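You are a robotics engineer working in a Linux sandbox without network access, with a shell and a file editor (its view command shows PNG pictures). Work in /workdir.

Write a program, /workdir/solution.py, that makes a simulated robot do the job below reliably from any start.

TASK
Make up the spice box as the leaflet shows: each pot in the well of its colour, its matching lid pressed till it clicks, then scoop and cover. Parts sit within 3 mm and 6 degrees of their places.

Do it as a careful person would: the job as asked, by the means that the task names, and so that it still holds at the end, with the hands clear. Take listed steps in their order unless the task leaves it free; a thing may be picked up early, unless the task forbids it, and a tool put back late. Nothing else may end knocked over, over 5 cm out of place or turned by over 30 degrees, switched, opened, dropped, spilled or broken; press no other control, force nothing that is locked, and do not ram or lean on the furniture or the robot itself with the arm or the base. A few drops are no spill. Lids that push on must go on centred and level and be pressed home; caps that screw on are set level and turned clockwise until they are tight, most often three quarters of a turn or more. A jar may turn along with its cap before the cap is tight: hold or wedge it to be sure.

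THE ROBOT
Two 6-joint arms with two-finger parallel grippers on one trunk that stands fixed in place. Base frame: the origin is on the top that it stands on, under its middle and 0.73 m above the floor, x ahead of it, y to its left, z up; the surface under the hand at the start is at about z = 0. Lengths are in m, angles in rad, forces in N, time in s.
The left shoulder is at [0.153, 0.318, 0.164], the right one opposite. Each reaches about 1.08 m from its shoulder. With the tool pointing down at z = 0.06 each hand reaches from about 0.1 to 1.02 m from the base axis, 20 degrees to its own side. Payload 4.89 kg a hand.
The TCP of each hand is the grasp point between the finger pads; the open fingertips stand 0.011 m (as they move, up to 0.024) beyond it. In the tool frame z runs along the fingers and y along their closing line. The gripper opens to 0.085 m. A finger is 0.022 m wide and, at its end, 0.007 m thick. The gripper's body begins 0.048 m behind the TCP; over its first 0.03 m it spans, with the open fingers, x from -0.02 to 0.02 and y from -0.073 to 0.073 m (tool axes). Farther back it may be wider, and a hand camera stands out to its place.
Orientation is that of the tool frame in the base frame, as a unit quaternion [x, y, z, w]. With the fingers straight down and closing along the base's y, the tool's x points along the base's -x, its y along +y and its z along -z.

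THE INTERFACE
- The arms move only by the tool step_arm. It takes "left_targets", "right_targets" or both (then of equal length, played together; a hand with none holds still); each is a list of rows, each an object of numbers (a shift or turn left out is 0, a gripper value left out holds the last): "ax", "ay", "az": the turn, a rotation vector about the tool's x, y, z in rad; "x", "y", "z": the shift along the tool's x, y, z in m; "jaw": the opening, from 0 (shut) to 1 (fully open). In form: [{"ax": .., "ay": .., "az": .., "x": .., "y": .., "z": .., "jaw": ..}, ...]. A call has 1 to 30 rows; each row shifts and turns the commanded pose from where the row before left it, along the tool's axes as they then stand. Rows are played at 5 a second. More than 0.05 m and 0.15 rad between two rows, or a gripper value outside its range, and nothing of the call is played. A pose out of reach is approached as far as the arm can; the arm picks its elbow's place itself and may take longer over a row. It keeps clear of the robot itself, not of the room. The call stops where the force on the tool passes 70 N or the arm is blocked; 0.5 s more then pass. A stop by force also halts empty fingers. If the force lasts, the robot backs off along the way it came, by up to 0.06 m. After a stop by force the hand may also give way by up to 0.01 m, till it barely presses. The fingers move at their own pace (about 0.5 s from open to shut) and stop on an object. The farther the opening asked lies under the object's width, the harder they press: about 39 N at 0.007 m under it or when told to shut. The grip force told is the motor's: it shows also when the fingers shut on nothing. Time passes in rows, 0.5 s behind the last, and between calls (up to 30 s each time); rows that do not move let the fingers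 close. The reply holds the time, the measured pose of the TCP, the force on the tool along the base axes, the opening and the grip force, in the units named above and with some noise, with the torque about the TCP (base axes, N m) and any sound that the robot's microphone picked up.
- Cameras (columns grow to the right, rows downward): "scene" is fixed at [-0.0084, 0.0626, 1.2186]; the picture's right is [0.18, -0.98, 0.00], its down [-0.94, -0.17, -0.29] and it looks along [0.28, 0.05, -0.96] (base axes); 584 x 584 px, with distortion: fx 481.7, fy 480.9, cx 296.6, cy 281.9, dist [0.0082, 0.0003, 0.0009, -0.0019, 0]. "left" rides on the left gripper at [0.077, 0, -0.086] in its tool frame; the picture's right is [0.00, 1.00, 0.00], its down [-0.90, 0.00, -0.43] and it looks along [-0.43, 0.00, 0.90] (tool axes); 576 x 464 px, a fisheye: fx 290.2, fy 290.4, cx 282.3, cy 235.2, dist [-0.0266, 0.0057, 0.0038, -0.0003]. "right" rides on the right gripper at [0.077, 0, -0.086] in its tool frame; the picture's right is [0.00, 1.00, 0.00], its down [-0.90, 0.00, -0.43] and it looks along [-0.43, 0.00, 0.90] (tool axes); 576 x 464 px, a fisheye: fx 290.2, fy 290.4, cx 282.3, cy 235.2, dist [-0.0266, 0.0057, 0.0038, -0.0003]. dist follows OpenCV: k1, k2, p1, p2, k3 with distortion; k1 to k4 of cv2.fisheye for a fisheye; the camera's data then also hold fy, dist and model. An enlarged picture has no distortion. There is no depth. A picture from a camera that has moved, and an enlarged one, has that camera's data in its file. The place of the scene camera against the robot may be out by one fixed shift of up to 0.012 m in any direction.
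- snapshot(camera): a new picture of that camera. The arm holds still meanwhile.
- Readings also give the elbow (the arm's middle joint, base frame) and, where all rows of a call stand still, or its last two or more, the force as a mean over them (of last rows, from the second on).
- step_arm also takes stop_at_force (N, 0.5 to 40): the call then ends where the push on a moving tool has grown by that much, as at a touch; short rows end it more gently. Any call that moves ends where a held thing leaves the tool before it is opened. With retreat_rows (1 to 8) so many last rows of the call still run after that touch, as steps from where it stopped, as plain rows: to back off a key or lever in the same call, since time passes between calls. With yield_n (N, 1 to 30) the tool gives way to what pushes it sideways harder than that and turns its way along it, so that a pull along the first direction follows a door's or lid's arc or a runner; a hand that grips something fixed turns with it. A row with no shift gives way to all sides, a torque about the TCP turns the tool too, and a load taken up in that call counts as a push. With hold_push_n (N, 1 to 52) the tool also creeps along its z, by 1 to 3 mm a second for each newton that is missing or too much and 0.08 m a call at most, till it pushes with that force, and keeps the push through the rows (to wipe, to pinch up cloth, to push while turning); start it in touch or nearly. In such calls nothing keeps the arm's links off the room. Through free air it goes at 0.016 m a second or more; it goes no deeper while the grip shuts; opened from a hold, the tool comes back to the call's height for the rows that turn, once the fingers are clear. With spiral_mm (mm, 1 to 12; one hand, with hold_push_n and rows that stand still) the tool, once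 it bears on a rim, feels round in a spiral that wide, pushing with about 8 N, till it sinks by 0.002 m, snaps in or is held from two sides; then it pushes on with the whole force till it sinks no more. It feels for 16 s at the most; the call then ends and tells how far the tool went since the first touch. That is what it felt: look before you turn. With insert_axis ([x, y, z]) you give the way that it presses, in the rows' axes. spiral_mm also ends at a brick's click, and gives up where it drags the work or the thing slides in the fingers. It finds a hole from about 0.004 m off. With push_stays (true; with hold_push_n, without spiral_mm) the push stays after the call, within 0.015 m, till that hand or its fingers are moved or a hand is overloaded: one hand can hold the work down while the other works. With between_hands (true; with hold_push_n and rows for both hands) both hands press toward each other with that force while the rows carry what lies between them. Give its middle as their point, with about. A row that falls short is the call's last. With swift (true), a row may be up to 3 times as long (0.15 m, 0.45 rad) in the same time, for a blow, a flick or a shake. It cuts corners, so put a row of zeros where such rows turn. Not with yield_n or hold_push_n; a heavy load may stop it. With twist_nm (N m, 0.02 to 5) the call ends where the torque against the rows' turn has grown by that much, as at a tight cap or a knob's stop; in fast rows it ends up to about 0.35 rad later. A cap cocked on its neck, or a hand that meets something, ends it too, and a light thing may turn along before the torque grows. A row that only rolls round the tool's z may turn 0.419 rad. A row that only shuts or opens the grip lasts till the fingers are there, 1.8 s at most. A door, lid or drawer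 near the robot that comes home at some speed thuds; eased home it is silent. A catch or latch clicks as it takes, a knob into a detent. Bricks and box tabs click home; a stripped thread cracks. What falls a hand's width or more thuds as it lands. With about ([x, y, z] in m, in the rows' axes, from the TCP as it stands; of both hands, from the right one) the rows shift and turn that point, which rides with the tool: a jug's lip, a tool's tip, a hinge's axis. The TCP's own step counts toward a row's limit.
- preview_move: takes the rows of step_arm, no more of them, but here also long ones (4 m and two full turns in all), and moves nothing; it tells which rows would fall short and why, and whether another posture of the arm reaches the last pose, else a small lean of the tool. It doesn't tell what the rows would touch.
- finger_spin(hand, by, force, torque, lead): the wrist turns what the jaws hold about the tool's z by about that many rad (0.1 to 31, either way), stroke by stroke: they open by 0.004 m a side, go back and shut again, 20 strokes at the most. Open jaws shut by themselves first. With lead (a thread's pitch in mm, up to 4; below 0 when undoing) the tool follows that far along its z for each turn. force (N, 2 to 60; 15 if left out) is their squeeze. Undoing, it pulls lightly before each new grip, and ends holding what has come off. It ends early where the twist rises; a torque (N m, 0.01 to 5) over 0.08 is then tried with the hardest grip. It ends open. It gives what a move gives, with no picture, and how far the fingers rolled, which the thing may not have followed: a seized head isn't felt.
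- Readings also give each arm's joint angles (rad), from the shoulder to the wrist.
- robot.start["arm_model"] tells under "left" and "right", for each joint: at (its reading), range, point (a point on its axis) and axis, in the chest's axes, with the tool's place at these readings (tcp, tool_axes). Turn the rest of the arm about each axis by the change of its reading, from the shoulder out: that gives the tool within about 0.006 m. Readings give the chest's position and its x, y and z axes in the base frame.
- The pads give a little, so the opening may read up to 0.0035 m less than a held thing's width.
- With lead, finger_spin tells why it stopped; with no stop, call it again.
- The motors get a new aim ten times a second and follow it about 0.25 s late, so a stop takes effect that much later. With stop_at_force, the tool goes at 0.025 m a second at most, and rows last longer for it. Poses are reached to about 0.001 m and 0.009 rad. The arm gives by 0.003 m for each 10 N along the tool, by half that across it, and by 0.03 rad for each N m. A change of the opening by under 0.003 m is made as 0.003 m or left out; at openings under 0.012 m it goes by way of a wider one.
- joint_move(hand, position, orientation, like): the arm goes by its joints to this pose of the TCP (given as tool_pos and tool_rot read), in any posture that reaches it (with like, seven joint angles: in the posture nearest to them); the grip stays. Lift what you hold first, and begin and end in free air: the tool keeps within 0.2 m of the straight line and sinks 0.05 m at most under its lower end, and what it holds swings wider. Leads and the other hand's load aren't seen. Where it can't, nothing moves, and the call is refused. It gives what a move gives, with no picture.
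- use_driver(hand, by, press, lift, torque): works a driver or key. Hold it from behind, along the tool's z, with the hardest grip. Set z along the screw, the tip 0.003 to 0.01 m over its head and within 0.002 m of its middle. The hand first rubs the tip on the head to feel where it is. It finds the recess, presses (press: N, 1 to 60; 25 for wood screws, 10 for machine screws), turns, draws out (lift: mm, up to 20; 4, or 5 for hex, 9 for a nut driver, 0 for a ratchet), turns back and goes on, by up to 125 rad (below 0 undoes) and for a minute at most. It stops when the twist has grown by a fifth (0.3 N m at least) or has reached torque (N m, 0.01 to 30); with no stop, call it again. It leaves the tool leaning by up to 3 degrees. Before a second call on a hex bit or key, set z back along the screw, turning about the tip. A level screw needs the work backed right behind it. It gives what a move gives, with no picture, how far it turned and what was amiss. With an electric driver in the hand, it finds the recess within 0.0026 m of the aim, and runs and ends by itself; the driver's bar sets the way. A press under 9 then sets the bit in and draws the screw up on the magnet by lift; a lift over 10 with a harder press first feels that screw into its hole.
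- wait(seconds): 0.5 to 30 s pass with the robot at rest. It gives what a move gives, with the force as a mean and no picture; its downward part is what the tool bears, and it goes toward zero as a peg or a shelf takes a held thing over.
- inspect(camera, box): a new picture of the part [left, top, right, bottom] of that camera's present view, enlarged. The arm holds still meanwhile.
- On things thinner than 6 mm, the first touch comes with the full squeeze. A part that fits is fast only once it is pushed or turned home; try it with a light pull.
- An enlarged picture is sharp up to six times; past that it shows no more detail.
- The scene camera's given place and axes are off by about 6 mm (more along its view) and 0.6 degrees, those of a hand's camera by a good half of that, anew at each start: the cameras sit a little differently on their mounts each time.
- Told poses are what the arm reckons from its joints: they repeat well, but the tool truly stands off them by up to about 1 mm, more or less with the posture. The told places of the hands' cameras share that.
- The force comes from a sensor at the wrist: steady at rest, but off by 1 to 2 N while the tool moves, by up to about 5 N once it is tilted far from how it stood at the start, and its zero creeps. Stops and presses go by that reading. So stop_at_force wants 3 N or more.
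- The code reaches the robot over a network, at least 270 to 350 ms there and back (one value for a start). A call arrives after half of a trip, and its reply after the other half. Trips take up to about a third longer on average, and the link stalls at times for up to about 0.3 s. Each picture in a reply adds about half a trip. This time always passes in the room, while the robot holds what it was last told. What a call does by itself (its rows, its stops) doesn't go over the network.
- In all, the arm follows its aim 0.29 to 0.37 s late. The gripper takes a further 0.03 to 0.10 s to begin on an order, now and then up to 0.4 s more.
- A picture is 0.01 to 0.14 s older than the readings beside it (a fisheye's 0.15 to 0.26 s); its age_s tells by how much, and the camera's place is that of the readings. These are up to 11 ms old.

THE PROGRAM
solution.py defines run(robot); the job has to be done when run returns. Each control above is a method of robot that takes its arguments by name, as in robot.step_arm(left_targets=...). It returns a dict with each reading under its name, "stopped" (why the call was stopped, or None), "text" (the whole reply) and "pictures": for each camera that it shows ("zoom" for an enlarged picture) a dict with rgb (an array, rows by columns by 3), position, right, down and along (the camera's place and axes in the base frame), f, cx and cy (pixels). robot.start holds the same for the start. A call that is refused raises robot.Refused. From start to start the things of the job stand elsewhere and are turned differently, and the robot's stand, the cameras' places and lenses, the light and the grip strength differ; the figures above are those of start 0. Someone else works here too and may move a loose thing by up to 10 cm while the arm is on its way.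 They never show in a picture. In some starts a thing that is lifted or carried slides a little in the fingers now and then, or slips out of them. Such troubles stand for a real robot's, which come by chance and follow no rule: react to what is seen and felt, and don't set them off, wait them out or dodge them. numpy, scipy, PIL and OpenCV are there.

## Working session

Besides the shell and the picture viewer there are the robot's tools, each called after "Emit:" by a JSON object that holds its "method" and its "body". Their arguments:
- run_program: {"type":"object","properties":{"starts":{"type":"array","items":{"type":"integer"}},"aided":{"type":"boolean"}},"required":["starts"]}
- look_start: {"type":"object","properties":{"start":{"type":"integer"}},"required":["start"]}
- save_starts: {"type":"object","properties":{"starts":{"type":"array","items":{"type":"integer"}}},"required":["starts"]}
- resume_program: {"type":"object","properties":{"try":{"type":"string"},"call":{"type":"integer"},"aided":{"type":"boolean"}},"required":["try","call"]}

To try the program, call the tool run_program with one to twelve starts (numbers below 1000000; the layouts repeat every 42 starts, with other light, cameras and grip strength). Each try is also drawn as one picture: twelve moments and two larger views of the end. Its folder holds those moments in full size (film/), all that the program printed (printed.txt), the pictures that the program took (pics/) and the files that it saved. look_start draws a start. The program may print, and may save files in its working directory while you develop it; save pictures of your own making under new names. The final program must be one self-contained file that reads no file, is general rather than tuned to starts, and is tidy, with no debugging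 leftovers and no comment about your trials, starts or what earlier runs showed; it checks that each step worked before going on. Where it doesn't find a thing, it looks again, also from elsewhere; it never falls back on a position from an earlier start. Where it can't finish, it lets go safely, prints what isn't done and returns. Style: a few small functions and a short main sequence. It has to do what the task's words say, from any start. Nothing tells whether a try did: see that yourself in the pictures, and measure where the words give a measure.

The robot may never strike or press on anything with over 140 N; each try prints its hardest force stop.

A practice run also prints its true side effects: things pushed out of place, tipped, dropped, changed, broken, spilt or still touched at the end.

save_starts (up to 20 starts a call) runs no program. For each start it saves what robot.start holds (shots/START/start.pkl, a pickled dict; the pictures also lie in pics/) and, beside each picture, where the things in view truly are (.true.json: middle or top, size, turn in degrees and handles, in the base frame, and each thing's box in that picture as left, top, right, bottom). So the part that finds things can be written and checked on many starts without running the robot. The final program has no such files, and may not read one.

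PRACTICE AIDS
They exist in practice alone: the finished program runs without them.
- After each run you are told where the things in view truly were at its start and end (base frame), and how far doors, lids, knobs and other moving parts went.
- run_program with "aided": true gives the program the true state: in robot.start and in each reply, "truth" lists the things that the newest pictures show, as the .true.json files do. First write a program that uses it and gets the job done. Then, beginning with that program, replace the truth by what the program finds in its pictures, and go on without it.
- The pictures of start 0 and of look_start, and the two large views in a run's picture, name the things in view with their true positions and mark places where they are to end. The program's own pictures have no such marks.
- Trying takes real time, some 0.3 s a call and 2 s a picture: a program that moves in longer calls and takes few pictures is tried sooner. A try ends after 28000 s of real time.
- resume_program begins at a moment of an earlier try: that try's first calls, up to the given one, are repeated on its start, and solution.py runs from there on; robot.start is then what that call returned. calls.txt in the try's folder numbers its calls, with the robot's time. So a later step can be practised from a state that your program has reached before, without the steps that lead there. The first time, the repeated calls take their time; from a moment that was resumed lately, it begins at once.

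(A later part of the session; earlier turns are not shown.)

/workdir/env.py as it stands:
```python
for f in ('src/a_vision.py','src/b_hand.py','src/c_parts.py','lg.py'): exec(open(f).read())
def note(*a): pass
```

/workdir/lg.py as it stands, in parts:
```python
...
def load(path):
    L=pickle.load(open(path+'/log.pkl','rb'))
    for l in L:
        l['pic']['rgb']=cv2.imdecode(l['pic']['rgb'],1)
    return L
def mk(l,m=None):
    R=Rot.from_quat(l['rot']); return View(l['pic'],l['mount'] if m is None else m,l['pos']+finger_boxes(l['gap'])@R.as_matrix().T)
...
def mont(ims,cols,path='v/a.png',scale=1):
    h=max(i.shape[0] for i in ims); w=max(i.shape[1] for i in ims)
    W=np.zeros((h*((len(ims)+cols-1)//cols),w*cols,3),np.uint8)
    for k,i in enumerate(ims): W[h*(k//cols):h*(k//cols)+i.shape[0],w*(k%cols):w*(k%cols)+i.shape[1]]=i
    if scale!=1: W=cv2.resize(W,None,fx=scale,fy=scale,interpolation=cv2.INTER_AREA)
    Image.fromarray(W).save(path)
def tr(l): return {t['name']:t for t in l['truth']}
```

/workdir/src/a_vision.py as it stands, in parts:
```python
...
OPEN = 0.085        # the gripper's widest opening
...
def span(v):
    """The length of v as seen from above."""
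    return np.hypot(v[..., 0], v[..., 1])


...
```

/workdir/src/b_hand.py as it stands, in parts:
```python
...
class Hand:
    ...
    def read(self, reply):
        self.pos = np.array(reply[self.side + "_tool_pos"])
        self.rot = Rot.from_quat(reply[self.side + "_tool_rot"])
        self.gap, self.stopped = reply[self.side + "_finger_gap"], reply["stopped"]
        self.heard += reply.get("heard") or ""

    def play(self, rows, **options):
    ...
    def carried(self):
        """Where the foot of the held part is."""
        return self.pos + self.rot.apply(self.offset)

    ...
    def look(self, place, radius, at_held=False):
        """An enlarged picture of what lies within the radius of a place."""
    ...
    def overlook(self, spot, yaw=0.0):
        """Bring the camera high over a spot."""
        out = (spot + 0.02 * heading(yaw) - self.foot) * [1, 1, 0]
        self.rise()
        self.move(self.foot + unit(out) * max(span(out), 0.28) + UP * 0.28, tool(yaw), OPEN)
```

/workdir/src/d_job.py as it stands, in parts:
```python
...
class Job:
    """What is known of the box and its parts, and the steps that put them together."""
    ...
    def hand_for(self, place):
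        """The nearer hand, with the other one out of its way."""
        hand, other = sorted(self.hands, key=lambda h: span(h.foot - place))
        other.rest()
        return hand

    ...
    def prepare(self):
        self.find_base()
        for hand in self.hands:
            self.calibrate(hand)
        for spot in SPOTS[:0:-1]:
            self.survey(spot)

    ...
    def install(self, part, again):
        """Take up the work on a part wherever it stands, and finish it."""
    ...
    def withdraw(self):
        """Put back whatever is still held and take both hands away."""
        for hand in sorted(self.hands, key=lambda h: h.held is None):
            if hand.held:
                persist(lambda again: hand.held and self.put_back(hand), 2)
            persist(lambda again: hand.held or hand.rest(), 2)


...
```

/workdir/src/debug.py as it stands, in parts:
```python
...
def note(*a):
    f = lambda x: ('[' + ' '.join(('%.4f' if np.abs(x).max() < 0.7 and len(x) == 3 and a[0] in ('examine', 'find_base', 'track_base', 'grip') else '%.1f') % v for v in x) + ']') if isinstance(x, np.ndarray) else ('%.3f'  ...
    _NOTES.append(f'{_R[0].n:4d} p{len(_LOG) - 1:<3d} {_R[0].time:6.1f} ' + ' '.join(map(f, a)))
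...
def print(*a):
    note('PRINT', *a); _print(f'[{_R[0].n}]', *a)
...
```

Emit:
{"method": "run_program", "body": {"starts": [52,53,54,55,56,58,59,60,61,84,85,86], "aided": true}}

```text
start 52: the program ran to its end; ended at 881 s after 452 calls; force stops 0; side effects: none; picture: runs/021_start52/film.png
truly, at the start (base frame, m): spice box base middle [0.36, -0.067, 0.013], turned -97.0 degrees; chilli pot middle [0.402, 0.221, 0.024], turned -89.0 degrees; turmeric pot middle [0.316, 0.307, 0.024], turned -89.0 degrees; mint pot middle [0.402, 0.134, 0.024], turned -89.0 degrees; salt pot middle [0.317, 0.133, 0.024], turned -89.0 degrees; cumin pot middle [0.317, 0.22, 0.024], turned -89.0 degrees; pepper pot middle [0.401, 0.308, 0.024], turned -89.0 degrees; spice scoop middle [0.477, 0.221, 0.034], turned -89.0 degrees; spice box cover middle [0.365, -0.357, 0.05], turned -87.0 degrees; chilli lid middle [0.231, 0.219, 0.016], turned -89.0 degrees; turmeric lid middle [0.208, -0.452, 0.016], turned -87.0 degrees; mint lid middle [0.199, -0.278, 0.016], turned -87.0 degrees; salt lid middle [0.23, 0.306, 0.016], turned -89.0 degrees; cumin lid middle [0.231, 0.132, 0.016], turned -89.0 degrees; pepper lid middle [0.203, -0.365, 0.016], turned -87.0 degrees; spice box leaflet middle [0.625, -0.06, 0.133], turned -90.0 degrees
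truly, at the end (base frame, m): spice box base middle [0.36, -0.067, 0.013], turned -97.0 degrees; chilli pot middle [0.352, -0.134, 0.028], turned -76.0 degrees; turmeric pot middle [0.415, -0.107, 0.028], turned -122.0 degrees; mint pot middle [0.423, -0.041, 0.028], turned -101.0 degrees; salt pot middle [0.37, -0.001, 0.028], turned -57.0 degrees; cumin pot middle [0.308, -0.027, 0.028], turned -113.0 degrees; pepper pot middle [0.3, -0.092, 0.028], turned -136.0 degrees; spice scoop middle [0.361, -0.067, 0.038], turned -123.0 degrees; spice box cover middle [0.36, -0.067, 0.054], turned -49.0 degrees; chilli lid middle [0.352, -0.134, 0.054], turned -102.0 degrees; turmeric lid middle [0.415, -0.107, 0.055], turned -147.0 degrees; mint lid middle [0.423, -0.041, 0.055], turned -34.0 degrees; salt lid middle [0.37, -0.001, 0.055], turned -20.0 degrees; cumin lid middle [0.308, -0.027, 0.055], turned -91.0 degrees; pepper lid middle [0.3, -0.092, 0.055], turned 50.0 degrees; spice cover tray middle [0.324, -0.359, 0.006], turned -87.0 degrees
[452] The spice box is made up.
calls 452 pictures 144 time 880.9

start 53: the program ran to its end; ended at 856 s after 462 calls; force stops 0; side effects: none; picture: runs/021_start53/film.png
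truly, at the start (base frame, m): spice box base middle [0.363, -0.041, 0.013], turned -90.0 degrees; chilli pot middle [0.405, 0.24, 0.024], turned -91.0 degrees; turmeric pot middle [0.321, 0.329, 0.024], turned -91.0 degrees; mint pot middle [0.403, 0.153, 0.024], turned -91.0 degrees; salt pot middle [0.318, 0.155, 0.024], turned -91.0 degrees; cumin pot middle [0.32, 0.242, 0.024], turned -91.0 degrees; pepper pot middle [0.406, 0.327, 0.024], turned -91.0 degrees; spice scoop middle [0.48, 0.239, 0.034], turned -91.0 degrees; spice box cover middle [0.364, -0.366, 0.05], turned -92.0 degrees; chilli lid middle [0.234, 0.244, 0.016], turned -91.0 degrees; turmeric lid middle [0.198, -0.446, 0.016], turned -92.0 degrees; mint lid middle [0.205, -0.272, 0.016], turned -92.0 degrees; salt lid middle [0.235, 0.331, 0.016], turned -91.0 degrees; cumin lid middle [0.232, 0.157, 0.016], turned -91.0 degrees; pepper lid middle [0.202, -0.359, 0.016], turned -92.0 degrees; spice box leaflet middle [0.625, -0.06, 0.133], turned -90.0 degrees
truly, at the end (base frame, m): spice box base middle [0.364, -0.041, 0.013], turned -90.0 degrees; chilli pot middle [0.365, -0.109, 0.028], turned -169.0 degrees; turmeric pot middle [0.423, -0.074, 0.028], turned -111.0 degrees; mint pot middle [0.422, -0.007, 0.028], turned -103.0 degrees; salt pot middle [0.365, 0.025, 0.028], turned -54.0 degrees; cumin pot middle [0.307, -0.008, 0.028], turned -117.0 degrees; pepper pot middle [0.307, -0.075, 0.028], turned -140.0 degrees; spice scoop middle [0.365, -0.041, 0.038], turned -126.0 degrees; spice box cover middle [0.364, -0.041, 0.054], turned -51.0 degrees; chilli lid middle [0.365, -0.109, 0.054], turned -20.0 degrees; turmeric lid middle [0.423, -0.074, 0.054], turned 37.0 degrees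; mint lid middle [0.422, -0.007, 0.054], turned -21.0 degrees; salt lid middle [0.365, 0.025, 0.054], turned -26.0 degrees; cumin lid middle [0.307, -0.009, 0.055], turned -94.0 degrees; pepper lid middle [0.307, -0.075, 0.055], turned 44.0 degrees; spice cover tray middle [0.323, -0.364, 0.006], turned -92.0 degrees
[462] The spice box is made up.
calls 462 pictures 141 time 855.8

start 54: the program ran to its end; ended at 950 s after 506 calls; force stops 0; side effects: none; picture: runs/021_start54/film.png
truly, at the start (base frame, m): spice box base middle [0.348, -0.057, 0.013], turned -85.0 degrees; chilli pot middle [0.385, 0.222, 0.024], turned -93.0 degrees; turmeric pot middle [0.305, 0.313, 0.024], turned -93.0 degrees; mint pot middle [0.381, 0.135, 0.024], turned -93.0 degrees; salt pot middle [0.296, 0.139, 0.024], turned -93.0 degrees; cumin pot middle [0.3, 0.226, 0.024], turned -93.0 degrees; pepper pot middle [0.39, 0.309, 0.024], turned -93.0 degrees; spice scoop middle [0.46, 0.218, 0.034], turned -93.0 degrees; spice box cover middle [0.369, -0.354, 0.05], turned -94.0 degrees; chilli lid middle [0.214, 0.231, 0.016], turned -93.0 degrees; turmeric lid middle [0.201, -0.431, 0.016], turned -94.0 degrees; mint lid middle [0.212, -0.257, 0.016], turned -94.0 degrees; salt lid middle [0.219, 0.317, 0.016], turned -93.0 degrees; cumin lid middle [0.21, 0.144, 0.016], turned -93.0 degrees; pepper lid middle [0.207, -0.344, 0.016], turned -94.0 degrees; spice box leaflet middle [0.626, -0.05, 0.133], turned -92.0 degrees
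truly, at the end (base frame, m): spice box base middle [0.348, -0.057, 0.013], turned -85.0 degrees; chilli pot middle [0.341, 0.011, 0.04], turned -117.0 degrees; turmeric pot middle [0.409, -0.085, 0.028], turned -117.0 degrees; mint pot middle [0.402, -0.018, 0.028], turned -104.0 degrees; salt pot middle [0.296, 0.139, 0.024], turned -93.0 degrees; cumin pot middle [0.3, 0.226, 0.024], turned -93.0 degrees; pepper pot middle [0.39, 0.309, 0.024], turned -93.0 degrees; spice scoop middle [0.46, 0.218, 0.034], turned -93.0 degrees; spice box cover middle [0.369, -0.354, 0.05], turned -94.0 degrees; chilli lid middle [0.214, 0.23, 0.016], turned -93.0 degrees; turmeric lid middle [0.201, -0.431, 0.016], turned -94.0 degrees; mint lid middle [0.212, -0.257, 0.016], turned -94.0 degrees; salt lid middle [0.219, 0.317, 0.016], turned -93.0 degrees; cumin lid middle [0.21, 0.144, 0.016], turned -93.0 degrees; pepper lid middle [0.207, -0.344, 0.016], turned -94.0 degrees; spice cover tray middle [0.328, -0.351, 0.006], turned -94.0 degrees
[134] stopped stopped in row 16 (left hand): the held thing left the tool; the commanded pose is now the measured one
[134] the chilli pot has left the fingers
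[199] the chilli pot is not where it was
[262] the chilli pot is not where it was
[441] the chilli pot is not where it was
[504] the chilli pot is not where it was
[506] Not done: chilli pot, pepper pot, cumin pot, salt pot, mint lid, turmeric lid, chilli lid, pepper lid, cumin lid, salt lid, scoop, cover
calls 506 pictures 418 time 950.2

start 55: the program ran to its end; ended at 1030 s after 560 calls; force stops 0; side effects: none; picture: runs/021_start55/film.png
truly, at the start (base frame, m): spice box base middle [0.34, -0.11, 0.013], turned -90.0 degrees; chilli pot middle [0.393, 0.181, 0.024], turned -86.0 degrees; turmeric pot middle [0.302, 0.262, 0.024], turned -86.0 degrees; mint pot middle [0.399, 0.095, 0.024], turned -86.0 degrees; salt pot middle [0.314, 0.089, 0.024], turned -86.0 degrees; cumin pot middle [0.308, 0.176, 0.024], turned -86.0 degrees; pepper pot middle [0.387, 0.268, 0.024], turned -86.0 degrees; spice scoop middle [0.468, 0.186, 0.034], turned -86.0 degrees; spice box cover middle [0.373, -0.392, 0.05], turned -94.0 degrees; chilli lid middle [0.222, 0.17, 0.016], turned -86.0 degrees; turmeric lid middle [0.206, -0.468, 0.016], turned -94.0 degrees; mint lid middle [0.218, -0.294, 0.016], turned -94.0 degrees; salt lid middle [0.216, 0.257, 0.016], turned -86.0 degrees; cumin lid middle [0.228, 0.083, 0.016], turned -86.0 degrees; pepper lid middle [0.212, -0.381, 0.016], turned -94.0 degrees; spice box leaflet middle [0.634, -0.123, 0.133], turned -90.0 degrees
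truly, at the end (base frame, m): spice box base middle [0.341, -0.11, 0.013], turned -90.0 degrees; chilli pot middle [0.341, -0.178, 0.028], turned -162.0 degrees; turmeric pot middle [0.4, -0.143, 0.028], turned -112.0 degrees; mint pot middle [0.399, -0.076, 0.028], turned -98.0 degrees; salt pot middle [0.341, -0.044, 0.028], turned -40.0 degrees; cumin pot middle [0.283, -0.077, 0.028], turned -97.0 degrees; pepper pot middle [0.283, -0.143, 0.028], turned -129.0 degrees; spice scoop middle [0.34, -0.11, 0.038], turned -119.0 degrees; spice box cover middle [0.341, -0.11, 0.054], turned -51.0 degrees; chilli lid middle [0.341, -0.178, 0.054], turned -94.0 degrees; turmeric lid middle [0.4, -0.143, 0.055], turned 25.0 degrees; mint lid middle [0.399, -0.076, 0.054], turned -42.0 degrees; salt lid middle [0.341, -0.044, 0.055], turned -8.0 degrees; cumin lid middle [0.283, -0.077, 0.054], turned -89.0 degrees; pepper lid middle [0.283, -0.143, 0.054], turned -132.0 degrees; spice cover tray middle [0.332, -0.389, 0.006], turned -94.0 degrees
[185] stopped stopped in row 5 (left hand): the held thing left the tool; the commanded pose is now the measured one
[185] the cumin pot has left the fingers
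[226] stopped stopped in row 5 (left hand): the held thing left the tool; the commanded pose is now the measured one
[226] the cumin pot has left the fingers
[560] The spice box is made up.
calls 560 pictures 208 time 1030.2

start 56: the program ran to its end; ended at 883 s after 459 calls; force stops 0; side effects: none; picture: runs/021_start56/film.png
truly, at the start (base frame, m): spice box base middle [0.376, -0.062, 0.013], turned -93.0 degrees; chilli pot middle [0.388, 0.22, 0.024], turned -92.0 degrees; turmeric pot middle [0.307, 0.31, 0.024], turned -92.0 degrees; mint pot middle [0.385, 0.133, 0.024], turned -92.0 degrees; salt pot middle [0.3, 0.136, 0.024], turned -92.0 degrees; cumin pot middle [0.303, 0.223, 0.024], turned -92.0 degrees; pepper pot middle [0.391, 0.307, 0.024], turned -92.0 degrees; spice scoop middle [0.463, 0.217, 0.034], turned -92.0 degrees; spice box cover middle [0.371, -0.374, 0.05], turned -102.0 degrees; chilli lid middle [0.217, 0.226, 0.016], turned -92.0 degrees; turmeric lid middle [0.195, -0.426, 0.016], turned -102.0 degrees; mint lid middle [0.23, -0.256, 0.016], turned -102.0 degrees; salt lid middle [0.221, 0.313, 0.016], turned -92.0 degrees; cumin lid middle [0.214, 0.139, 0.016], turned -92.0 degrees; pepper lid middle [0.212, -0.341, 0.016], turned -102.0 degrees; spice box leaflet middle [0.625, -0.06, 0.133], turned -90.0 degrees
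truly, at the end (base frame, m): spice box base middle [0.377, -0.062, 0.013], turned -93.0 degrees; chilli pot middle [0.373, -0.13, 0.028], turned -174.0 degrees; turmeric pot middle [0.434, -0.098, 0.028], turned -115.0 degrees; mint pot middle [0.437, -0.031, 0.028], turned -101.0 degrees; salt pot middle [0.381, 0.004, 0.028], turned -57.0 degrees; cumin pot middle [0.322, -0.026, 0.028], turned -113.0 degrees; pepper pot middle [0.318, -0.092, 0.028], turned -136.0 degrees; spice scoop middle [0.377, -0.062, 0.038], turned -122.0 degrees; spice box cover middle [0.377, -0.061, 0.054], turned -61.0 degrees; chilli lid middle [0.373, -0.13, 0.054], turned 169.0 degrees; turmeric lid middle [0.434, -0.098, 0.054], turned 32.0 degrees; mint lid middle [0.437, -0.031, 0.054], turned -25.0 degrees; salt lid middle [0.381, 0.004, 0.054], turned -21.0 degrees; cumin lid middle [0.322, -0.026, 0.054], turned -91.0 degrees; pepper lid middle [0.318, -0.092, 0.054], turned 43.0 degrees; spice cover tray middle [0.331, -0.366, 0.006], turned -102.0 degrees
[459] The spice box is made up.
calls 459 pictures 141 time 882.7

start 58: the program ran to its end; ended at 945 s after 495 calls; force stops 0; side effects: none; picture: runs/021_start58/film.png
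truly, at the start (base frame, m): spice box base middle [0.345, -0.094, 0.013], turned -96.0 degrees; chilli pot middle [0.387, 0.209, 0.024], turned -83.0 degrees; turmeric pot middle [0.292, 0.286, 0.024], turned -83.0 degrees; mint pot middle [0.397, 0.123, 0.024], turned -83.0 degrees; salt pot middle [0.312, 0.113, 0.024], turned -83.0 degrees; cumin pot middle [0.302, 0.199, 0.024], turned -83.0 degrees; pepper pot middle [0.377, 0.296, 0.024], turned -83.0 degrees; spice scoop middle [0.461, 0.218, 0.034], turned -83.0 degrees; spice box cover middle [0.357, -0.412, 0.05], turned -102.0 degrees; chilli lid middle [0.217, 0.189, 0.016], turned -83.0 degrees; turmeric lid middle [0.18, -0.464, 0.016], turned -102.0 degrees; mint lid middle [0.216, -0.294, 0.016], turned -102.0 degrees; salt lid middle [0.207, 0.276, 0.016], turned -83.0 degrees; cumin lid middle [0.227, 0.103, 0.016], turned -83.0 degrees; pepper lid middle [0.198, -0.379, 0.016], turned -102.0 degrees; spice box leaflet middle [0.625, -0.11, 0.133], turned -90.0 degrees
truly, at the end (base frame, m): spice box base middle [0.346, -0.095, 0.013], turned -96.0 degrees; chilli pot middle [0.339, -0.162, 0.028], turned -63.0 degrees; turmeric pot middle [0.4, -0.133, 0.028], turned -112.0 degrees; mint pot middle [0.408, -0.067, 0.028], turned -96.0 degrees; salt pot middle [0.352, -0.028, 0.028], turned -45.0 degrees; cumin pot middle [0.292, -0.056, 0.028], turned -105.0 degrees; pepper pot middle [0.285, -0.121, 0.028], turned -97.0 degrees; spice scoop middle [0.346, -0.094, 0.038], turned -118.0 degrees; spice box cover middle [0.346, -0.094, 0.054], turned -55.0 degrees; chilli lid middle [0.339, -0.162, 0.054], turned -93.0 degrees; turmeric lid middle [0.4, -0.133, 0.054], turned 26.0 degrees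; mint lid middle [0.408, -0.067, 0.054], turned -28.0 degrees; salt lid middle [0.352, -0.028, 0.054], turned -6.0 degrees; cumin lid middle [0.292, -0.056, 0.054], turned -86.0 degrees; pepper lid middle [0.285, -0.121, 0.054], turned 47.0 degrees; spice cover tray middle [0.316, -0.404, 0.006], turned -102.0 degrees
[159] the pepper pot is not where it was
[495] The spice box is made up.
calls 495 pictures 170 time 945.2

start 59: the program ran to its end; ended at 1064 s after 529 calls; force stops 0; side effects: none; picture: runs/021_start59/film.png
truly, at the start (base frame, m): spice box base middle [0.379, -0.052, 0.013], turned -93.0 degrees; chilli pot middle [0.388, 0.221, 0.024], turned -90.0 degrees; turmeric pot middle [0.302, 0.307, 0.024], turned -90.0 degrees; mint pot middle [0.388, 0.134, 0.024], turned -90.0 degrees; salt pot middle [0.303, 0.133, 0.024], turned -90.0 degrees; cumin pot middle [0.303, 0.22, 0.024], turned -90.0 degrees; pepper pot middle [0.387, 0.308, 0.024], turned -90.0 degrees; spice scoop middle [0.463, 0.221, 0.034], turned -90.0 degrees; spice box cover middle [0.355, -0.337, 0.05], turned -84.0 degrees; chilli lid middle [0.217, 0.22, 0.016], turned -90.0 degrees; turmeric lid middle [0.204, -0.441, 0.016], turned -84.0 degrees; mint lid middle [0.184, -0.268, 0.016], turned -84.0 degrees; salt lid middle [0.216, 0.307, 0.016], turned -90.0 degrees; cumin lid middle [0.217, 0.133, 0.016], turned -90.0 degrees; pepper lid middle [0.194, -0.355, 0.016], turned -84.0 degrees; spice box leaflet middle [0.627, -0.036, 0.133], turned -89.0 degrees
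truly, at the end (base frame, m): spice box base middle [0.38, -0.052, 0.013], turned -93.0 degrees; chilli pot middle [0.377, -0.12, 0.028], turned -73.0 degrees; turmeric pot middle [0.437, -0.088, 0.028], turned -111.0 degrees; mint pot middle [0.441, -0.021, 0.028], turned -98.0 degrees; salt pot middle [0.384, 0.014, 0.028], turned -54.0 degrees; cumin pot middle [0.325, -0.016, 0.028], turned -109.0 degrees; pepper pot middle [0.321, -0.082, 0.028], turned -133.0 degrees; spice scoop middle [0.38, -0.052, 0.038], turned -121.0 degrees; spice box cover middle [0.381, -0.051, 0.054], turned -50.0 degrees; chilli lid middle [0.377, -0.12, 0.054], turned -97.0 degrees; turmeric lid middle [0.437, -0.088, 0.054], turned 32.0 degrees; mint lid middle [0.441, -0.021, 0.054], turned -35.0 degrees; salt lid middle [0.384, 0.014, 0.054], turned -98.0 degrees; cumin lid middle [0.325, -0.016, 0.054], turned -88.0 degrees; pepper lid middle [0.321, -0.082, 0.054], turned 47.0 degrees; spice cover tray middle [0.314, -0.341, 0.006], turned -84.0 degrees
[390] the salt lid is not where it was
[484] the cover sat badly in the fingers
[529] The spice box is made up.
calls 529 pictures 174 time 1063.5

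start 60: the program ran to its end; ended at 937 s after 473 calls; force stops 0; side effects: none; picture: runs/021_start60/film.png
truly, at the start (base frame, m): spice box base middle [0.346, -0.068, 0.013], turned -84.0 degrees; chilli pot middle [0.385, 0.214, 0.024], turned -93.0 degrees; turmeric pot middle [0.305, 0.306, 0.024], turned -93.0 degrees; mint pot middle [0.38, 0.127, 0.024], turned -93.0 degrees; salt pot middle [0.296, 0.132, 0.024], turned -93.0 degrees; cumin pot middle [0.3, 0.219, 0.024], turned -93.0 degrees; pepper pot middle [0.39, 0.301, 0.024], turned -93.0 degrees; spice scoop middle [0.46, 0.21, 0.034], turned -93.0 degrees; spice box cover middle [0.361, -0.358, 0.05], turned -85.0 degrees; chilli lid middle [0.214, 0.223, 0.016], turned -93.0 degrees; turmeric lid middle [0.206, -0.458, 0.016], turned -85.0 degrees; mint lid middle [0.192, -0.284, 0.016], turned -85.0 degrees; salt lid middle [0.219, 0.31, 0.016], turned -93.0 degrees; cumin lid middle [0.21, 0.136, 0.016], turned -93.0 degrees; pepper lid middle [0.199, -0.371, 0.016], turned -85.0 degrees; spice box leaflet middle [0.614, -0.074, 0.133], turned -91.0 degrees
truly, at the end (base frame, m): spice box base middle [0.346, -0.068, 0.013], turned -84.0 degrees; chilli pot middle [0.353, -0.135, 0.028], turned -167.0 degrees; turmeric pot middle [0.408, -0.096, 0.028], turned -115.0 degrees; mint pot middle [0.401, -0.029, 0.028], turned -104.0 degrees; salt pot middle [0.339, -0.003, 0.028], turned -46.0 degrees; cumin pot middle [0.286, -0.042, 0.028], turned -117.0 degrees; pepper pot middle [0.293, -0.107, 0.028], turned -132.0 degrees; spice scoop middle [0.346, -0.069, 0.038], turned -126.0 degrees; spice box cover middle [0.347, -0.068, 0.054], turned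 -46.0 degrees; chilli lid middle [0.353, -0.135, 0.054], turned -103.0 degrees; turmeric lid middle [0.408, -0.096, 0.054], turned 32.0 degrees; mint lid middle [0.401, -0.029, 0.054], turned -25.0 degrees; salt lid middle [0.339, -0.003, 0.054], turned -25.0 degrees; cumin lid middle [0.286, -0.042, 0.054], turned -95.0 degrees; pepper lid middle [0.293, -0.107, 0.054], turned 46.0 degrees; spice cover tray middle [0.32, -0.361, 0.006], turned -85.0 degrees
[473] The spice box is made up.
calls 473 pictures 145 time 936.7

start 61: the program ran to its end; ended at 815 s after 392 calls; force stops 0; side effects: none; picture: runs/021_start61/film.png
truly, at the start (base frame, m): spice box base middle [0.373, -0.122, 0.013], turned -85.0 degrees; chilli pot middle [0.386, 0.192, 0.024], turned -98.0 degrees; turmeric pot middle [0.314, 0.291, 0.024], turned -98.0 degrees; mint pot middle [0.373, 0.106, 0.024], turned -98.0 degrees; salt pot middle [0.289, 0.118, 0.024], turned -98.0 degrees; cumin pot middle [0.302, 0.204, 0.024], turned -98.0 degrees; pepper pot middle [0.399, 0.278, 0.024], turned -98.0 degrees; spice scoop middle [0.46, 0.181, 0.034], turned -98.0 degrees; spice box cover middle [0.362, -0.403, 0.05], turned -85.0 degrees; chilli lid middle [0.217, 0.217, 0.016], turned -98.0 degrees; turmeric lid middle [0.208, -0.505, 0.016], turned -85.0 degrees; mint lid middle [0.193, -0.331, 0.016], turned -85.0 degrees; salt lid middle [0.229, 0.303, 0.016], turned -98.0 degrees; cumin lid middle [0.204, 0.131, 0.016], turned -98.0 degrees; pepper lid middle [0.2, -0.418, 0.016], turned -85.0 degrees; spice box leaflet middle [0.627, -0.118, 0.133], turned -89.0 degrees
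truly, at the end (base frame, m): spice box base middle [0.373, -0.122, 0.013], turned -85.0 degrees; chilli pot middle [0.379, -0.19, 0.028], turned -164.0 degrees; turmeric pot middle [0.434, -0.15, 0.028], turned -113.0 degrees; mint pot middle [0.429, -0.083, 0.028], turned -107.0 degrees; salt pot middle [0.367, -0.056, 0.028], turned -51.0 degrees; cumin pot middle [0.312, -0.094, 0.028], turned -120.0 degrees; pepper pot middle [0.319, -0.161, 0.028], turned -142.0 degrees; spice scoop middle [0.46, 0.181, 0.034], turned -98.0 degrees; spice box cover middle [0.342, -0.381, 0.05], turned -84.0 degrees; chilli lid middle [0.379, -0.19, 0.054], turned -108.0 degrees; turmeric lid middle [0.434, -0.15, 0.054], turned 33.0 degrees; mint lid middle [0.429, -0.083, 0.054], turned -23.0 degrees; salt lid middle [0.229, 0.303, 0.016], turned -98.0 degrees; cumin lid middle [0.204, 0.131, 0.016], turned -98.0 degrees; pepper lid middle [0.2, -0.418, 0.016], turned -85.0 degrees; spice cover tray middle [0.321, -0.407, 0.006], turned -85.0 degrees
[316] the right hand did not get through
[336] there is no room to hold the pepper lid
[354] there is no room to hold the pepper lid
[372] there is no room to hold the pepper lid
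[391] there is no room to hold the pepper lid
[392] Not done: pepper lid, cumin lid, salt lid, scoop, cover
calls 392 pictures 188 time 814.7

start 84: the program ran to its end; ended at 933 s after 477 calls; force stops 0; side effects: none; picture: runs/021_start84/film.png
truly, at the start (base frame, m): spice box base middle [0.35, -0.052, 0.013], turned -87.0 degrees; chilli pot middle [0.391, 0.235, 0.024], turned -86.0 degrees; turmeric pot middle [0.301, 0.317, 0.024], turned -86.0 degrees; mint pot middle [0.397, 0.149, 0.024], turned -86.0 degrees; salt pot middle [0.312, 0.143, 0.024], turned -86.0 degrees; cumin pot middle [0.306, 0.23, 0.024], turned -86.0 degrees; pepper pot middle [0.385, 0.322, 0.024], turned -86.0 degrees; spice scoop middle [0.466, 0.24, 0.034], turned -86.0 degrees; spice box cover middle [0.366, -0.334, 0.05], turned -92.0 degrees; chilli lid middle [0.22, 0.224, 0.016], turned -86.0 degrees; turmeric lid middle [0.201, -0.415, 0.016], turned -92.0 degrees; mint lid middle [0.207, -0.241, 0.016], turned -92.0 degrees; salt lid middle [0.215, 0.311, 0.016], turned -86.0 degrees; cumin lid middle [0.226, 0.137, 0.016], turned -86.0 degrees; pepper lid middle [0.204, -0.328, 0.016], turned -92.0 degrees; spice box leaflet middle [0.634, -0.05, 0.133], turned -90.0 degrees
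truly, at the end (base frame, m): spice box base middle [0.351, -0.052, 0.013], turned -87.0 degrees; chilli pot middle [0.356, -0.119, 0.028], turned -163.0 degrees; turmeric pot middle [0.411, -0.081, 0.028], turned -110.0 degrees; mint pot middle [0.408, -0.015, 0.028], turned -99.0 degrees; salt pot middle [0.347, 0.014, 0.028], turned -41.0 degrees; cumin pot middle [0.292, -0.023, 0.028], turned -111.0 degrees; pepper pot middle [0.296, -0.088, 0.028], turned -135.0 degrees; spice scoop middle [0.351, -0.052, 0.038], turned -121.0 degrees; spice box cover middle [0.351, -0.052, 0.054], turned -56.0 degrees; chilli lid middle [0.356, -0.119, 0.054], turned -97.0 degrees; turmeric lid middle [0.411, -0.081, 0.054], turned 32.0 degrees; mint lid middle [0.408, -0.015, 0.054], turned -18.0 degrees; salt lid middle [0.347, 0.014, 0.054], turned -17.0 degrees; cumin lid middle [0.292, -0.023, 0.054], turned -89.0 degrees; pepper lid middle [0.296, -0.088, 0.054], turned 49.0 degrees; spice cover tray middle [0.325, -0.332, 0.006], turned -92.0 degrees
[477] The spice box is made up.
calls 477 pictures 141 time 933.3

start 85: the program ran to its end; ended at 877 s after 473 calls; force stops 0; side effects: none; picture: runs/021_start85/film.png
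truly, at the start (base frame, m): spice box base middle [0.364, -0.046, 0.013], turned -89.0 degrees; chilli pot middle [0.39, 0.223, 0.024], turned -89.0 degrees; turmeric pot middle [0.304, 0.309, 0.024], turned -89.0 degrees; mint pot middle [0.39, 0.136, 0.024], turned -89.0 degrees; salt pot middle [0.305, 0.135, 0.024], turned -89.0 degrees; cumin pot middle [0.305, 0.222, 0.024], turned -89.0 degrees; pepper pot middle [0.389, 0.31, 0.024], turned -89.0 degrees; spice scoop middle [0.465, 0.224, 0.034], turned -89.0 degrees; spice box cover middle [0.382, -0.338, 0.05], turned -88.0 degrees; chilli lid middle [0.219, 0.221, 0.016], turned -89.0 degrees; turmeric lid middle [0.223, -0.431, 0.016], turned -88.0 degrees; mint lid middle [0.217, -0.257, 0.016], turned -88.0 degrees; salt lid middle [0.218, 0.308, 0.016], turned -89.0 degrees; cumin lid middle [0.219, 0.134, 0.016], turned -89.0 degrees; pepper lid middle [0.22, -0.344, 0.016], turned -88.0 degrees; spice box leaflet middle [0.632, -0.041, 0.133], turned -89.0 degrees
truly, at the end (base frame, m): spice box base middle [0.364, -0.046, 0.013], turned -89.0 degrees; chilli pot middle [0.366, -0.114, 0.028], turned -66.0 degrees; turmeric pot middle [0.424, -0.079, 0.028], turned -111.0 degrees; mint pot middle [0.422, -0.011, 0.028], turned -99.0 degrees; salt pot middle [0.363, 0.021, 0.028], turned -48.0 degrees; cumin pot middle [0.307, -0.014, 0.028], turned -111.0 degrees; pepper pot middle [0.307, -0.08, 0.028], turned -134.0 degrees; spice scoop middle [0.365, -0.046, 0.038], turned -122.0 degrees; spice box cover middle [0.365, -0.046, 0.054], turned -51.0 degrees; chilli lid middle [0.366, -0.114, 0.055], turned -98.0 degrees; turmeric lid middle [0.424, -0.079, 0.055], turned 34.0 degrees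; mint lid middle [0.422, -0.011, 0.055], turned -26.0 degrees; salt lid middle [0.363, 0.021, 0.054], turned -17.0 degrees; cumin lid middle [0.307, -0.015, 0.055], turned -90.0 degrees; pepper lid middle [0.307, -0.079, 0.055], turned 45.0 degrees; spice cover tray middle [0.341, -0.34, 0.006], turned -88.0 degrees
[473] The spice box is made up.
calls 473 pictures 140 time 876.8

start 86: the program ran to its end; ended at 911 s after 472 calls; force stops 0; side effects: none; picture: runs/021_start86/film.png
truly, at the start (base frame, m): spice box base middle [0.363, -0.073, 0.013], turned -91.0 degrees; chilli pot middle [0.395, 0.25, 0.024], turned -95.0 degrees; turmeric pot middle [0.319, 0.345, 0.024], turned -95.0 degrees; mint pot middle [0.387, 0.164, 0.024], turned -95.0 degrees; salt pot middle [0.302, 0.172, 0.024], turned -95.0 degrees; cumin pot middle [0.31, 0.258, 0.024], turned -95.0 degrees; pepper pot middle [0.403, 0.337, 0.024], turned -95.0 degrees; spice scoop middle [0.47, 0.243, 0.034], turned -95.0 degrees; spice box cover middle [0.38, -0.348, 0.05], turned -92.0 degrees; chilli lid middle [0.225, 0.267, 0.016], turned -95.0 degrees; turmeric lid middle [0.216, -0.43, 0.016], turned -92.0 degrees; mint lid middle [0.221, -0.256, 0.016], turned -92.0 degrees; salt lid middle [0.233, 0.353, 0.016], turned -95.0 degrees; cumin lid middle [0.216, 0.18, 0.016], turned -95.0 degrees; pepper lid middle [0.218, -0.343, 0.016], turned -92.0 degrees; spice box leaflet middle [0.625, -0.06, 0.133], turned -90.0 degrees
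truly, at the end (base frame, m): spice box base middle [0.364, -0.073, 0.013], turned -91.0 degrees; chilli pot middle [0.362, -0.141, 0.028], turned -70.0 degrees; turmeric pot middle [0.422, -0.107, 0.028], turned -112.0 degrees; mint pot middle [0.423, -0.04, 0.028], turned -109.0 degrees; salt pot middle [0.366, -0.007, 0.028], turned -60.0 degrees; cumin pot middle [0.307, -0.039, 0.028], turned -117.0 degrees; pepper pot middle [0.305, -0.105, 0.028], turned -146.0 degrees; spice scoop middle [0.363, -0.073, 0.038], turned -131.0 degrees; spice box cover middle [0.364, -0.074, 0.054], turned -56.0 degrees; chilli lid middle [0.362, -0.141, 0.054], turned -25.0 degrees; turmeric lid middle [0.422, -0.107, 0.054], turned 36.0 degrees; mint lid middle [0.423, -0.04, 0.054], turned -31.0 degrees; salt lid middle [0.366, -0.007, 0.054], turned 140.0 degrees; cumin lid middle [0.307, -0.039, 0.054], turned -101.0 degrees; pepper lid middle [0.305, -0.105, 0.054], turned -133.0 degrees; spice cover tray middle [0.339, -0.347, 0.006], turned -92.0 degrees
[472] The spice box is made up.
calls 472 pictures 146 time 911.1
```

```bash
cd /workdir && grep -A14 "== pepper lid" runs/021_start61/notes.txt | cut -c1-150; sed -n '308,319p' runs/021_start61/calls.txt; grep -B8 -A1 "sat badly" runs/021_start59/notes.txt | cut -c1-130; cat > t22.py <<'E'
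exec(open('env.py').read())
L=load('runs/021_start61'); ims=[]
for i,l in enumerate(L):
    if 305<l['call']<322:
        T=tr(l); print(i,l['name'],l['call'],l['pos'].round(3),T.get('spice box cover',{}).get('centre'))
        if l['name']=='examine' or len(ims)==2: ims.append(mk(l).rgb)
ims=ims[:3]
L=load('runs/021_start54')
s=[l for l in L if l['call']>134]
print([ (t['centre'],t['tilt']) for t in s[0]['truth'] if t['name']=='chilli pot'])
ex=[l for l in s if l['name']=='examine' and span(l['place']-np.array([.341,.011,0]))<0.02]
ims+= [mk(s[0]).rgb,mk(ex[0]).rgb,mk([l for l in ex if l['call']<200][-1]).rgb]
mont(ims,3,scale=0.8)
E
python t22.py
```

```text
 306 p115  604.1 == pepper lid
 309 p115  611.7 pose pepper lid [0.6 30.0]
 311 p116  615.0 examine lid [0.2003 -0.4179 0.0033] 0.887
 314 p117  621.8 examine lid [0.2001 -0.4183 0.0035] 0.892
 316 p117  626.8 PRINT the right hand did not get through
 324 p123  631.6 examine pot [0.3182 -0.1616 0.0088] 0.698
 325 p124  631.6 examine pot [0.4308 -0.1547 0.0146] 0.386
 326 p125  631.6 examine pot [0.3183 -0.1615 0.0088] 0.690
 327 p126  631.6 examine pot [0.4265 -0.1626 0.0249] 0.306
 328 p127  631.6 examine pot [0.3697 -0.2088 0.0374] 0.396
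 329 p128  631.6 examine pot [0.2062 -0.4182 0.0007] 0.403
 330 p129  631.6 examine pot [0.4193 -0.1732 0.0384] 0.394
 331 p130  631.6 examine lid [0.2007 -0.4184 0.0027] 0.805
 332 p131  631.6 examine lid [0.3787 -0.1904 0.0428] 0.860
 333 p132  631.6 examine lid [0.4333 -0.1508 0.0433] 0.781
308 611.7 s step_arm
309 612.2 s preview_move
310 615.0 s step_arm
311 615.4 s inspect
312 617.8 s step_arm
313 621.8 s step_arm
314 622.2 s inspect
315 624.0 s step_arm
316 626.8 s step_arm
317 628.8 s step_arm
318 631.6 s step_arm
319 632.0 s inspect
 466 p145  932.0 pose cover [15.8 0.0]
 468 p146  934.9 examine cover [0.3549 -0.3363 0.0046] 0.799
 471 p147  939.6 examine cover [0.3548 -0.3363 0.0045] 0.843
 474 p147  947.0 grip 0.029 [-0.0004 -0.0005 0.0004]
 475 p147  947.0 pose cover [49.0 0.0]
 478 p148  954.2 track_base [-0.0010 -0.0017 0.0000] 0.415
 479 p149  954.2 mouth [-0.2 -0.1 0.0] 0.431
 480 p150  954.2 held [5.7 10.9 0.2] [-6.2 -9.2] 0.375
 484 p150  971.1 PRINT the cover sat badly in the fingers
 491 p156  973.3 examine pot [0.3707 -0.1368 0.0369] 0.451
116 examine 311 [ 0.208 -0.418  0.135] [0.342, -0.381, 0.05]
117 examine 314 [ 0.207 -0.418  0.063] [0.342, -0.381, 0.05]
118 survey 319 [ 0.341 -0.418  0.28 ] [0.342, -0.381, 0.05]
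119 survey 320 [ 0.341 -0.418  0.28 ] [0.342, -0.381, 0.05]
120 survey 321 [ 0.341 -0.418  0.28 ] [0.342, -0.381, 0.05]
[([0.341, 0.011, 0.04], 58)]
```

View /workdir/v/a.png

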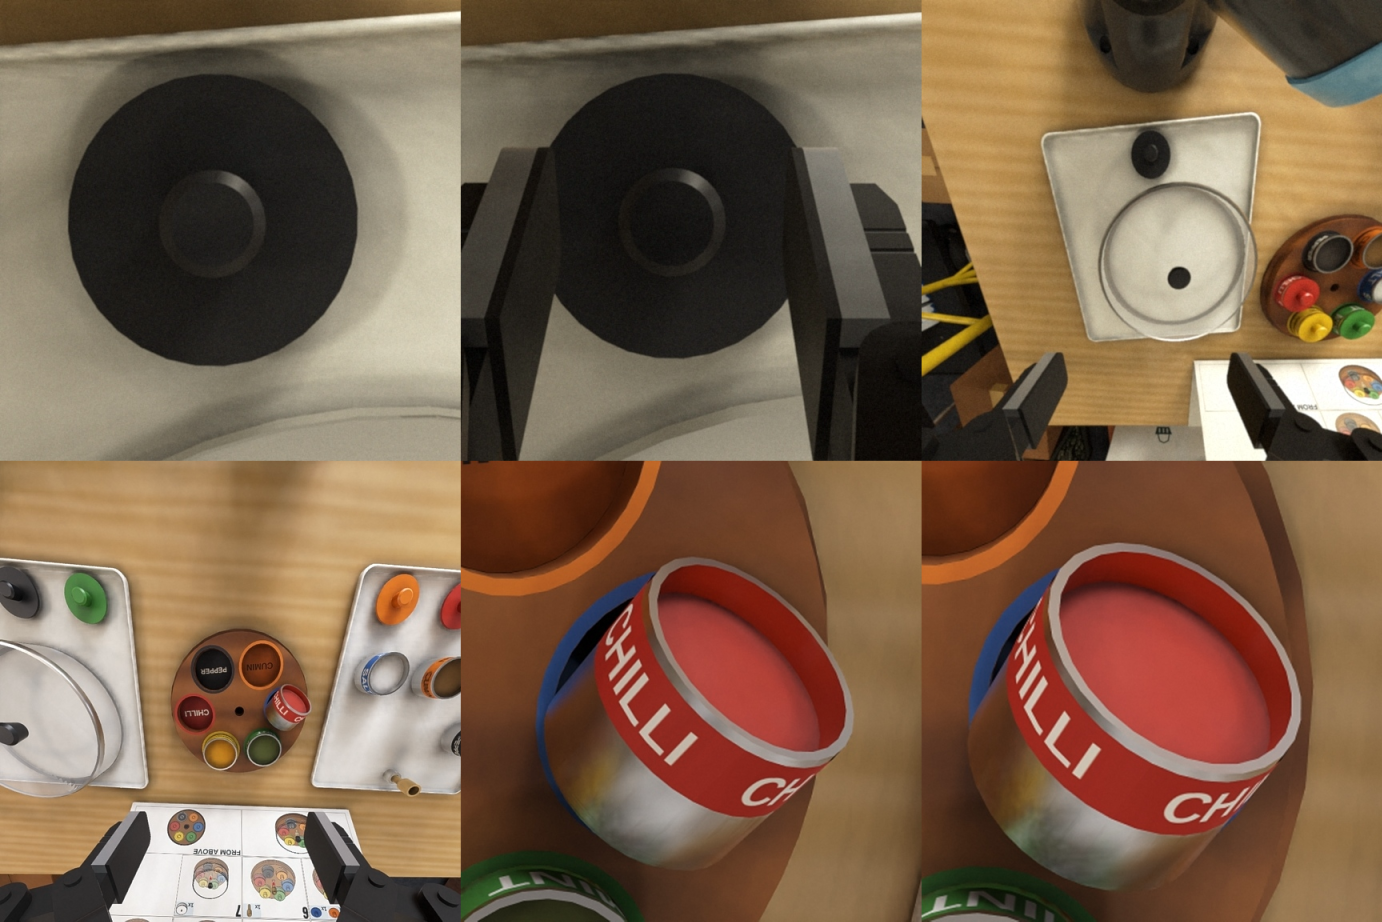

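```bash
cd /workdir && cat > t23.py <<'E'
import pickle,glob,sys,numpy as np
for run in sorted(glob.glob(sys.argv[1])):
    try: L=pickle.load(open(run+'/log.pkl','rb'))
    except Exception: continue
    last={}; held=set()
    N=open(run+'/notes.txt').read().split('\n')
    for l in L:
        if l['held']!='None': held.add(l['held'])
        for t in l['truth'] or []:
            n=t['name']; c=np.array(t['centre'])
            if n in last and np.linalg.norm((c-last[n][0])[:2])>0.008 and abs(c[2]-last[n][0][2])<0.003 and not any(n.endswith(h) for h in held):
                cur=[x.split(None,4)[-1] for x in N if ' == ' in x and last[n][1]-30<int(x.split()[0])<=l['call']]
                print(run[5:],n,last[n][0][:2],'->',c[:2],'%.3f'%np.linalg.norm(c-last[n][0]),'calls',last[n][1],l['call'],cur)
            last[n]=(c,l['call'])
E
python t23.py 'runs/0[12][0-9]_*'; grep -A12 "== turmeric lid" runs/021_start61/notes.txt | cut -c1-120;  grep -A6 "== mint lid" runs/021_start61/notes.txt | cut -c1-120
```

```text
 246 p103  480.0 == turmeric lid
 247 p103  480.0 pose turmeric lid [7.9 25.0]
 249 p104  485.5 examine lid [0.2080 -0.5043 0.0038] 0.931
 252 p105  491.9 examine lid [0.2078 -0.5049 0.0035] 0.875
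 255 p105  499.1 grip 0.018 [0.0005 0.0005 0.0008]
 256 p105  499.1 pose turmeric lid [125.8 25.0]
 259 p106  508.0 track_base [-0.0004 0.0000 0.0000] 0.640
 260 p107  508.0 mouth [-0.4 0.3 0.0] 0.995
 261 p108  508.0 held [-0.8 -0.1 -0.0] [-0.3 0.1] 0.953
 268 p108  524.6 seated True [-0.2 -0.5 0.8] 
 271 p109  527.8 examine lid [0.4332 -0.1507 0.0432] 0.960
 275 p109  541.7 press 35 snap [1.5 0.4 -0.8]
 277 p109  544.5 == chilli lid
 216 p97   415.2 == mint lid
 220 p97   422.8 pose mint lid [71.1 30.0]
 222 p98   428.2 examine lid [0.1923 -0.3316 0.0036] 0.983
 225 p99   434.9 examine lid [0.1924 -0.3317 0.0034] 0.780
 228 p99   441.8 grip 0.018 [-0.0003 0.0005 -0.0008]
 229 p99   441.8 pose mint lid [132.5 30.0]
 232 p100  449.5 track_base [0.0006 -0.0003 0.0000] 0.603Traceback (most recent call last):
  File "/workdir/t23.py", line 6, in <module>
    N=open(run+'/notes.txt').read().split('\n')
      ~~~~^^^^^^^^^^^^^^^^^^
FileNotFoundError: [Errno 2] No such file or directory: 'runs/010_start0/notes.txt'
```

```bash
cd /workdir && python t23.py 'runs/01[4-9]_*'; python t23.py 'runs/02*'; python - <<'E'
import pickle
L=pickle.load(open('runs/021_start61/log.pkl','rb')); p=None
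for l in L:
    c=[t['centre'] for t in l['truth'] if t['name']=='spice box cover']
    if c and (c!=p or 215<l['call']<260): print(l['call'],l['name'],c); p=c
E
```

```text
014_start6 turmeric pot [0.307 0.319] -> [0.279 0.307] 0.030 calls 87 90 ['turmeric pot', 'turmeric pot']
014_start7 salt pot [0.304 0.142] -> [0.331 0.216] 0.079 calls 170 173 ['cumin pot', 'salt pot', 'salt pot']
016_start10 cumin pot [0.317 0.22 ] -> [0.342 0.316] 0.099 calls 157 160 ['pepper pot', 'cumin pot']
016_start15 chilli lid [0.228 0.208] -> [0.283 0.176] 0.064 calls 288 291 ['chilli lid']
016_start2 chilli lid [0.225 0.267] -> [0.319 0.235] 0.099 calls 276 279 ['chilli lid']
016_start3 turmeric pot [0.318 0.258] -> [0.347 0.221] 0.047 calls 130 133 ['turmeric pot']
016_start4 pepper pot [0.406 0.319] -> [0.345 0.311] 0.062 calls 141 144 ['chilli pot', 'pepper pot']
016_start5 pepper pot [0.393 0.298] -> [0.335 0.295] 0.058 calls 135 138 ['chilli pot', 'pepper pot']
018_start42 cumin pot [0.306 0.23 ] -> [0.39  0.211] 0.086 calls 155 158 ['pepper pot', 'cumin pot']
018_start45 chilli lid [0.227 0.176] -> [0.29 0.12] 0.084 calls 312 315 ['chilli lid']
018_start48 pepper pot [0.392 0.313] -> [0.33  0.301] 0.063 calls 132 135 ['chilli pot', 'pepper pot']
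018_start51 pepper lid [ 0.191 -0.372] -> [ 0.22  -0.443] 0.077 calls 312 315 ['pepper lid']
018_start57 chilli pot [0.399 0.212] -> [0.378 0.125] 0.089 calls 114 123 ['chilli pot']
021_start55 cumin pot [0.308 0.176] -> [0.297 0.162] 0.018 calls 180 188 ['cumin pot']
021_start55 cumin pot [0.297 0.162] -> [0.298 0.171] 0.009 calls 221 229 []
021_start58 pepper pot [0.377 0.296] -> [0.307 0.267] 0.076 calls 156 159 ['chilli pot', 'pepper pot']
021_start59 salt lid [0.216 0.307] -> [0.254 0.259] 0.061 calls 387 390 ['salt lid']
021_start61 spice box cover [ 0.362 -0.403] -> [ 0.342 -0.381] 0.030 calls 240 249 ['mint lid', 'turmeric lid']
3 find_base [[0.362, -0.403, 0.05]]
216 examine [[0.362, -0.403, 0.05]]
222 examine [[0.362, -0.403, 0.05]]
225 examine [[0.362, -0.403, 0.05]]
232 track_base [[0.362, -0.403, 0.05]]
233 find_mouth [[0.362, -0.403, 0.05]]
234 measure_held [[0.362, -0.403, 0.05]]
240 examine [[0.362, -0.403, 0.05]]
249 examine [[0.342, -0.381, 0.05]]
252 examine [[0.342, -0.381, 0.05]]
259 track_base [[0.342, -0.381, 0.05]]
```

```bash
cd /workdir && cat > src/x_inject.py <<'E'


# ---- practice only: lets a part go in mid-carry ----
_DROP = dict(parts=set(), rng=None, lo=0.35, hi=1.0)
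_carry = Job.carry
def _carry2(self, hand, goal, *a, **k):
    name = str(hand.held)
    if name not in _DROP['parts']: return _carry(self, hand, goal, *a, **k)
    _DROP['parts'].discard(name); play = hand.play; width = hand.held.kind.width
    def play2(rows, **o):
        if sum(np.hypot(r.get('x', 0), r.get('y', 0)) for r in rows) < 0.08: return play(rows, **o)
        del hand.play
        c = np.cumsum([np.linalg.norm([r['x'], r['y'], r['z']]) for r in rows]); n = int(np.searchsorted(c, c[-1] * _DROP['rng'].uniform(_DROP['lo'], _DROP['hi'])))
        rows = [dict(r) for r in rows[:min(n + 1, 30)]]; rows[-1]['jaw'] = (width + 0.006) / OPEN
        hand.read(hand.robot.step_arm(**{hand.side + '_targets': rows})); note('INJECT', name, hand.carried())
        hand.play([{'jaw': (width - 0.012) / OPEN}])
    hand.play = play2
    try: return _carry(self, hand, goal, *a, **k)
    finally: hand.__dict__.pop('play', None)
Job.carry = _carry2
E
cat src/a_vision.py src/b_hand.py src/c_parts.py src/d_job.py src/x_inject.py > solution.py && cat >> solution.py <<'E'

def run(robot):
    rng=_DROP['rng']=np.random.default_rng(int(robot.start['pictures']['left']['rgb'].sum()))
    job=Job(robot); job.prepare(); n=rng.integers(0,3)
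    for i,part in enumerate(job.parts[:6]):
        if i>=n: _DROP['parts'].add(str(part))
        try: job.install(part,False)
        except Trouble as t:
            if i<n or 'left the' not in str(t): continue
            spot=part.place.copy(); hand=job.hand_for(spot); part.place=None
            for yaw in (0,0.9):
                hand.overlook(spot,yaw); hand.look(spot,0.27); hand.look(spot,0.14)
                T=[t for t in robot.truth if t['name'].endswith(str(part))]
                if T: hand.look(np.array(T[0]['centre']),0.045)
            print(part,spot.round(3)[:2],[(t['centre'],t['tilt']) for t in T])
    job.withdraw()
E
cat src/debug.py >> solution.py; python -c "import solution"
```

```text
(no output)
```

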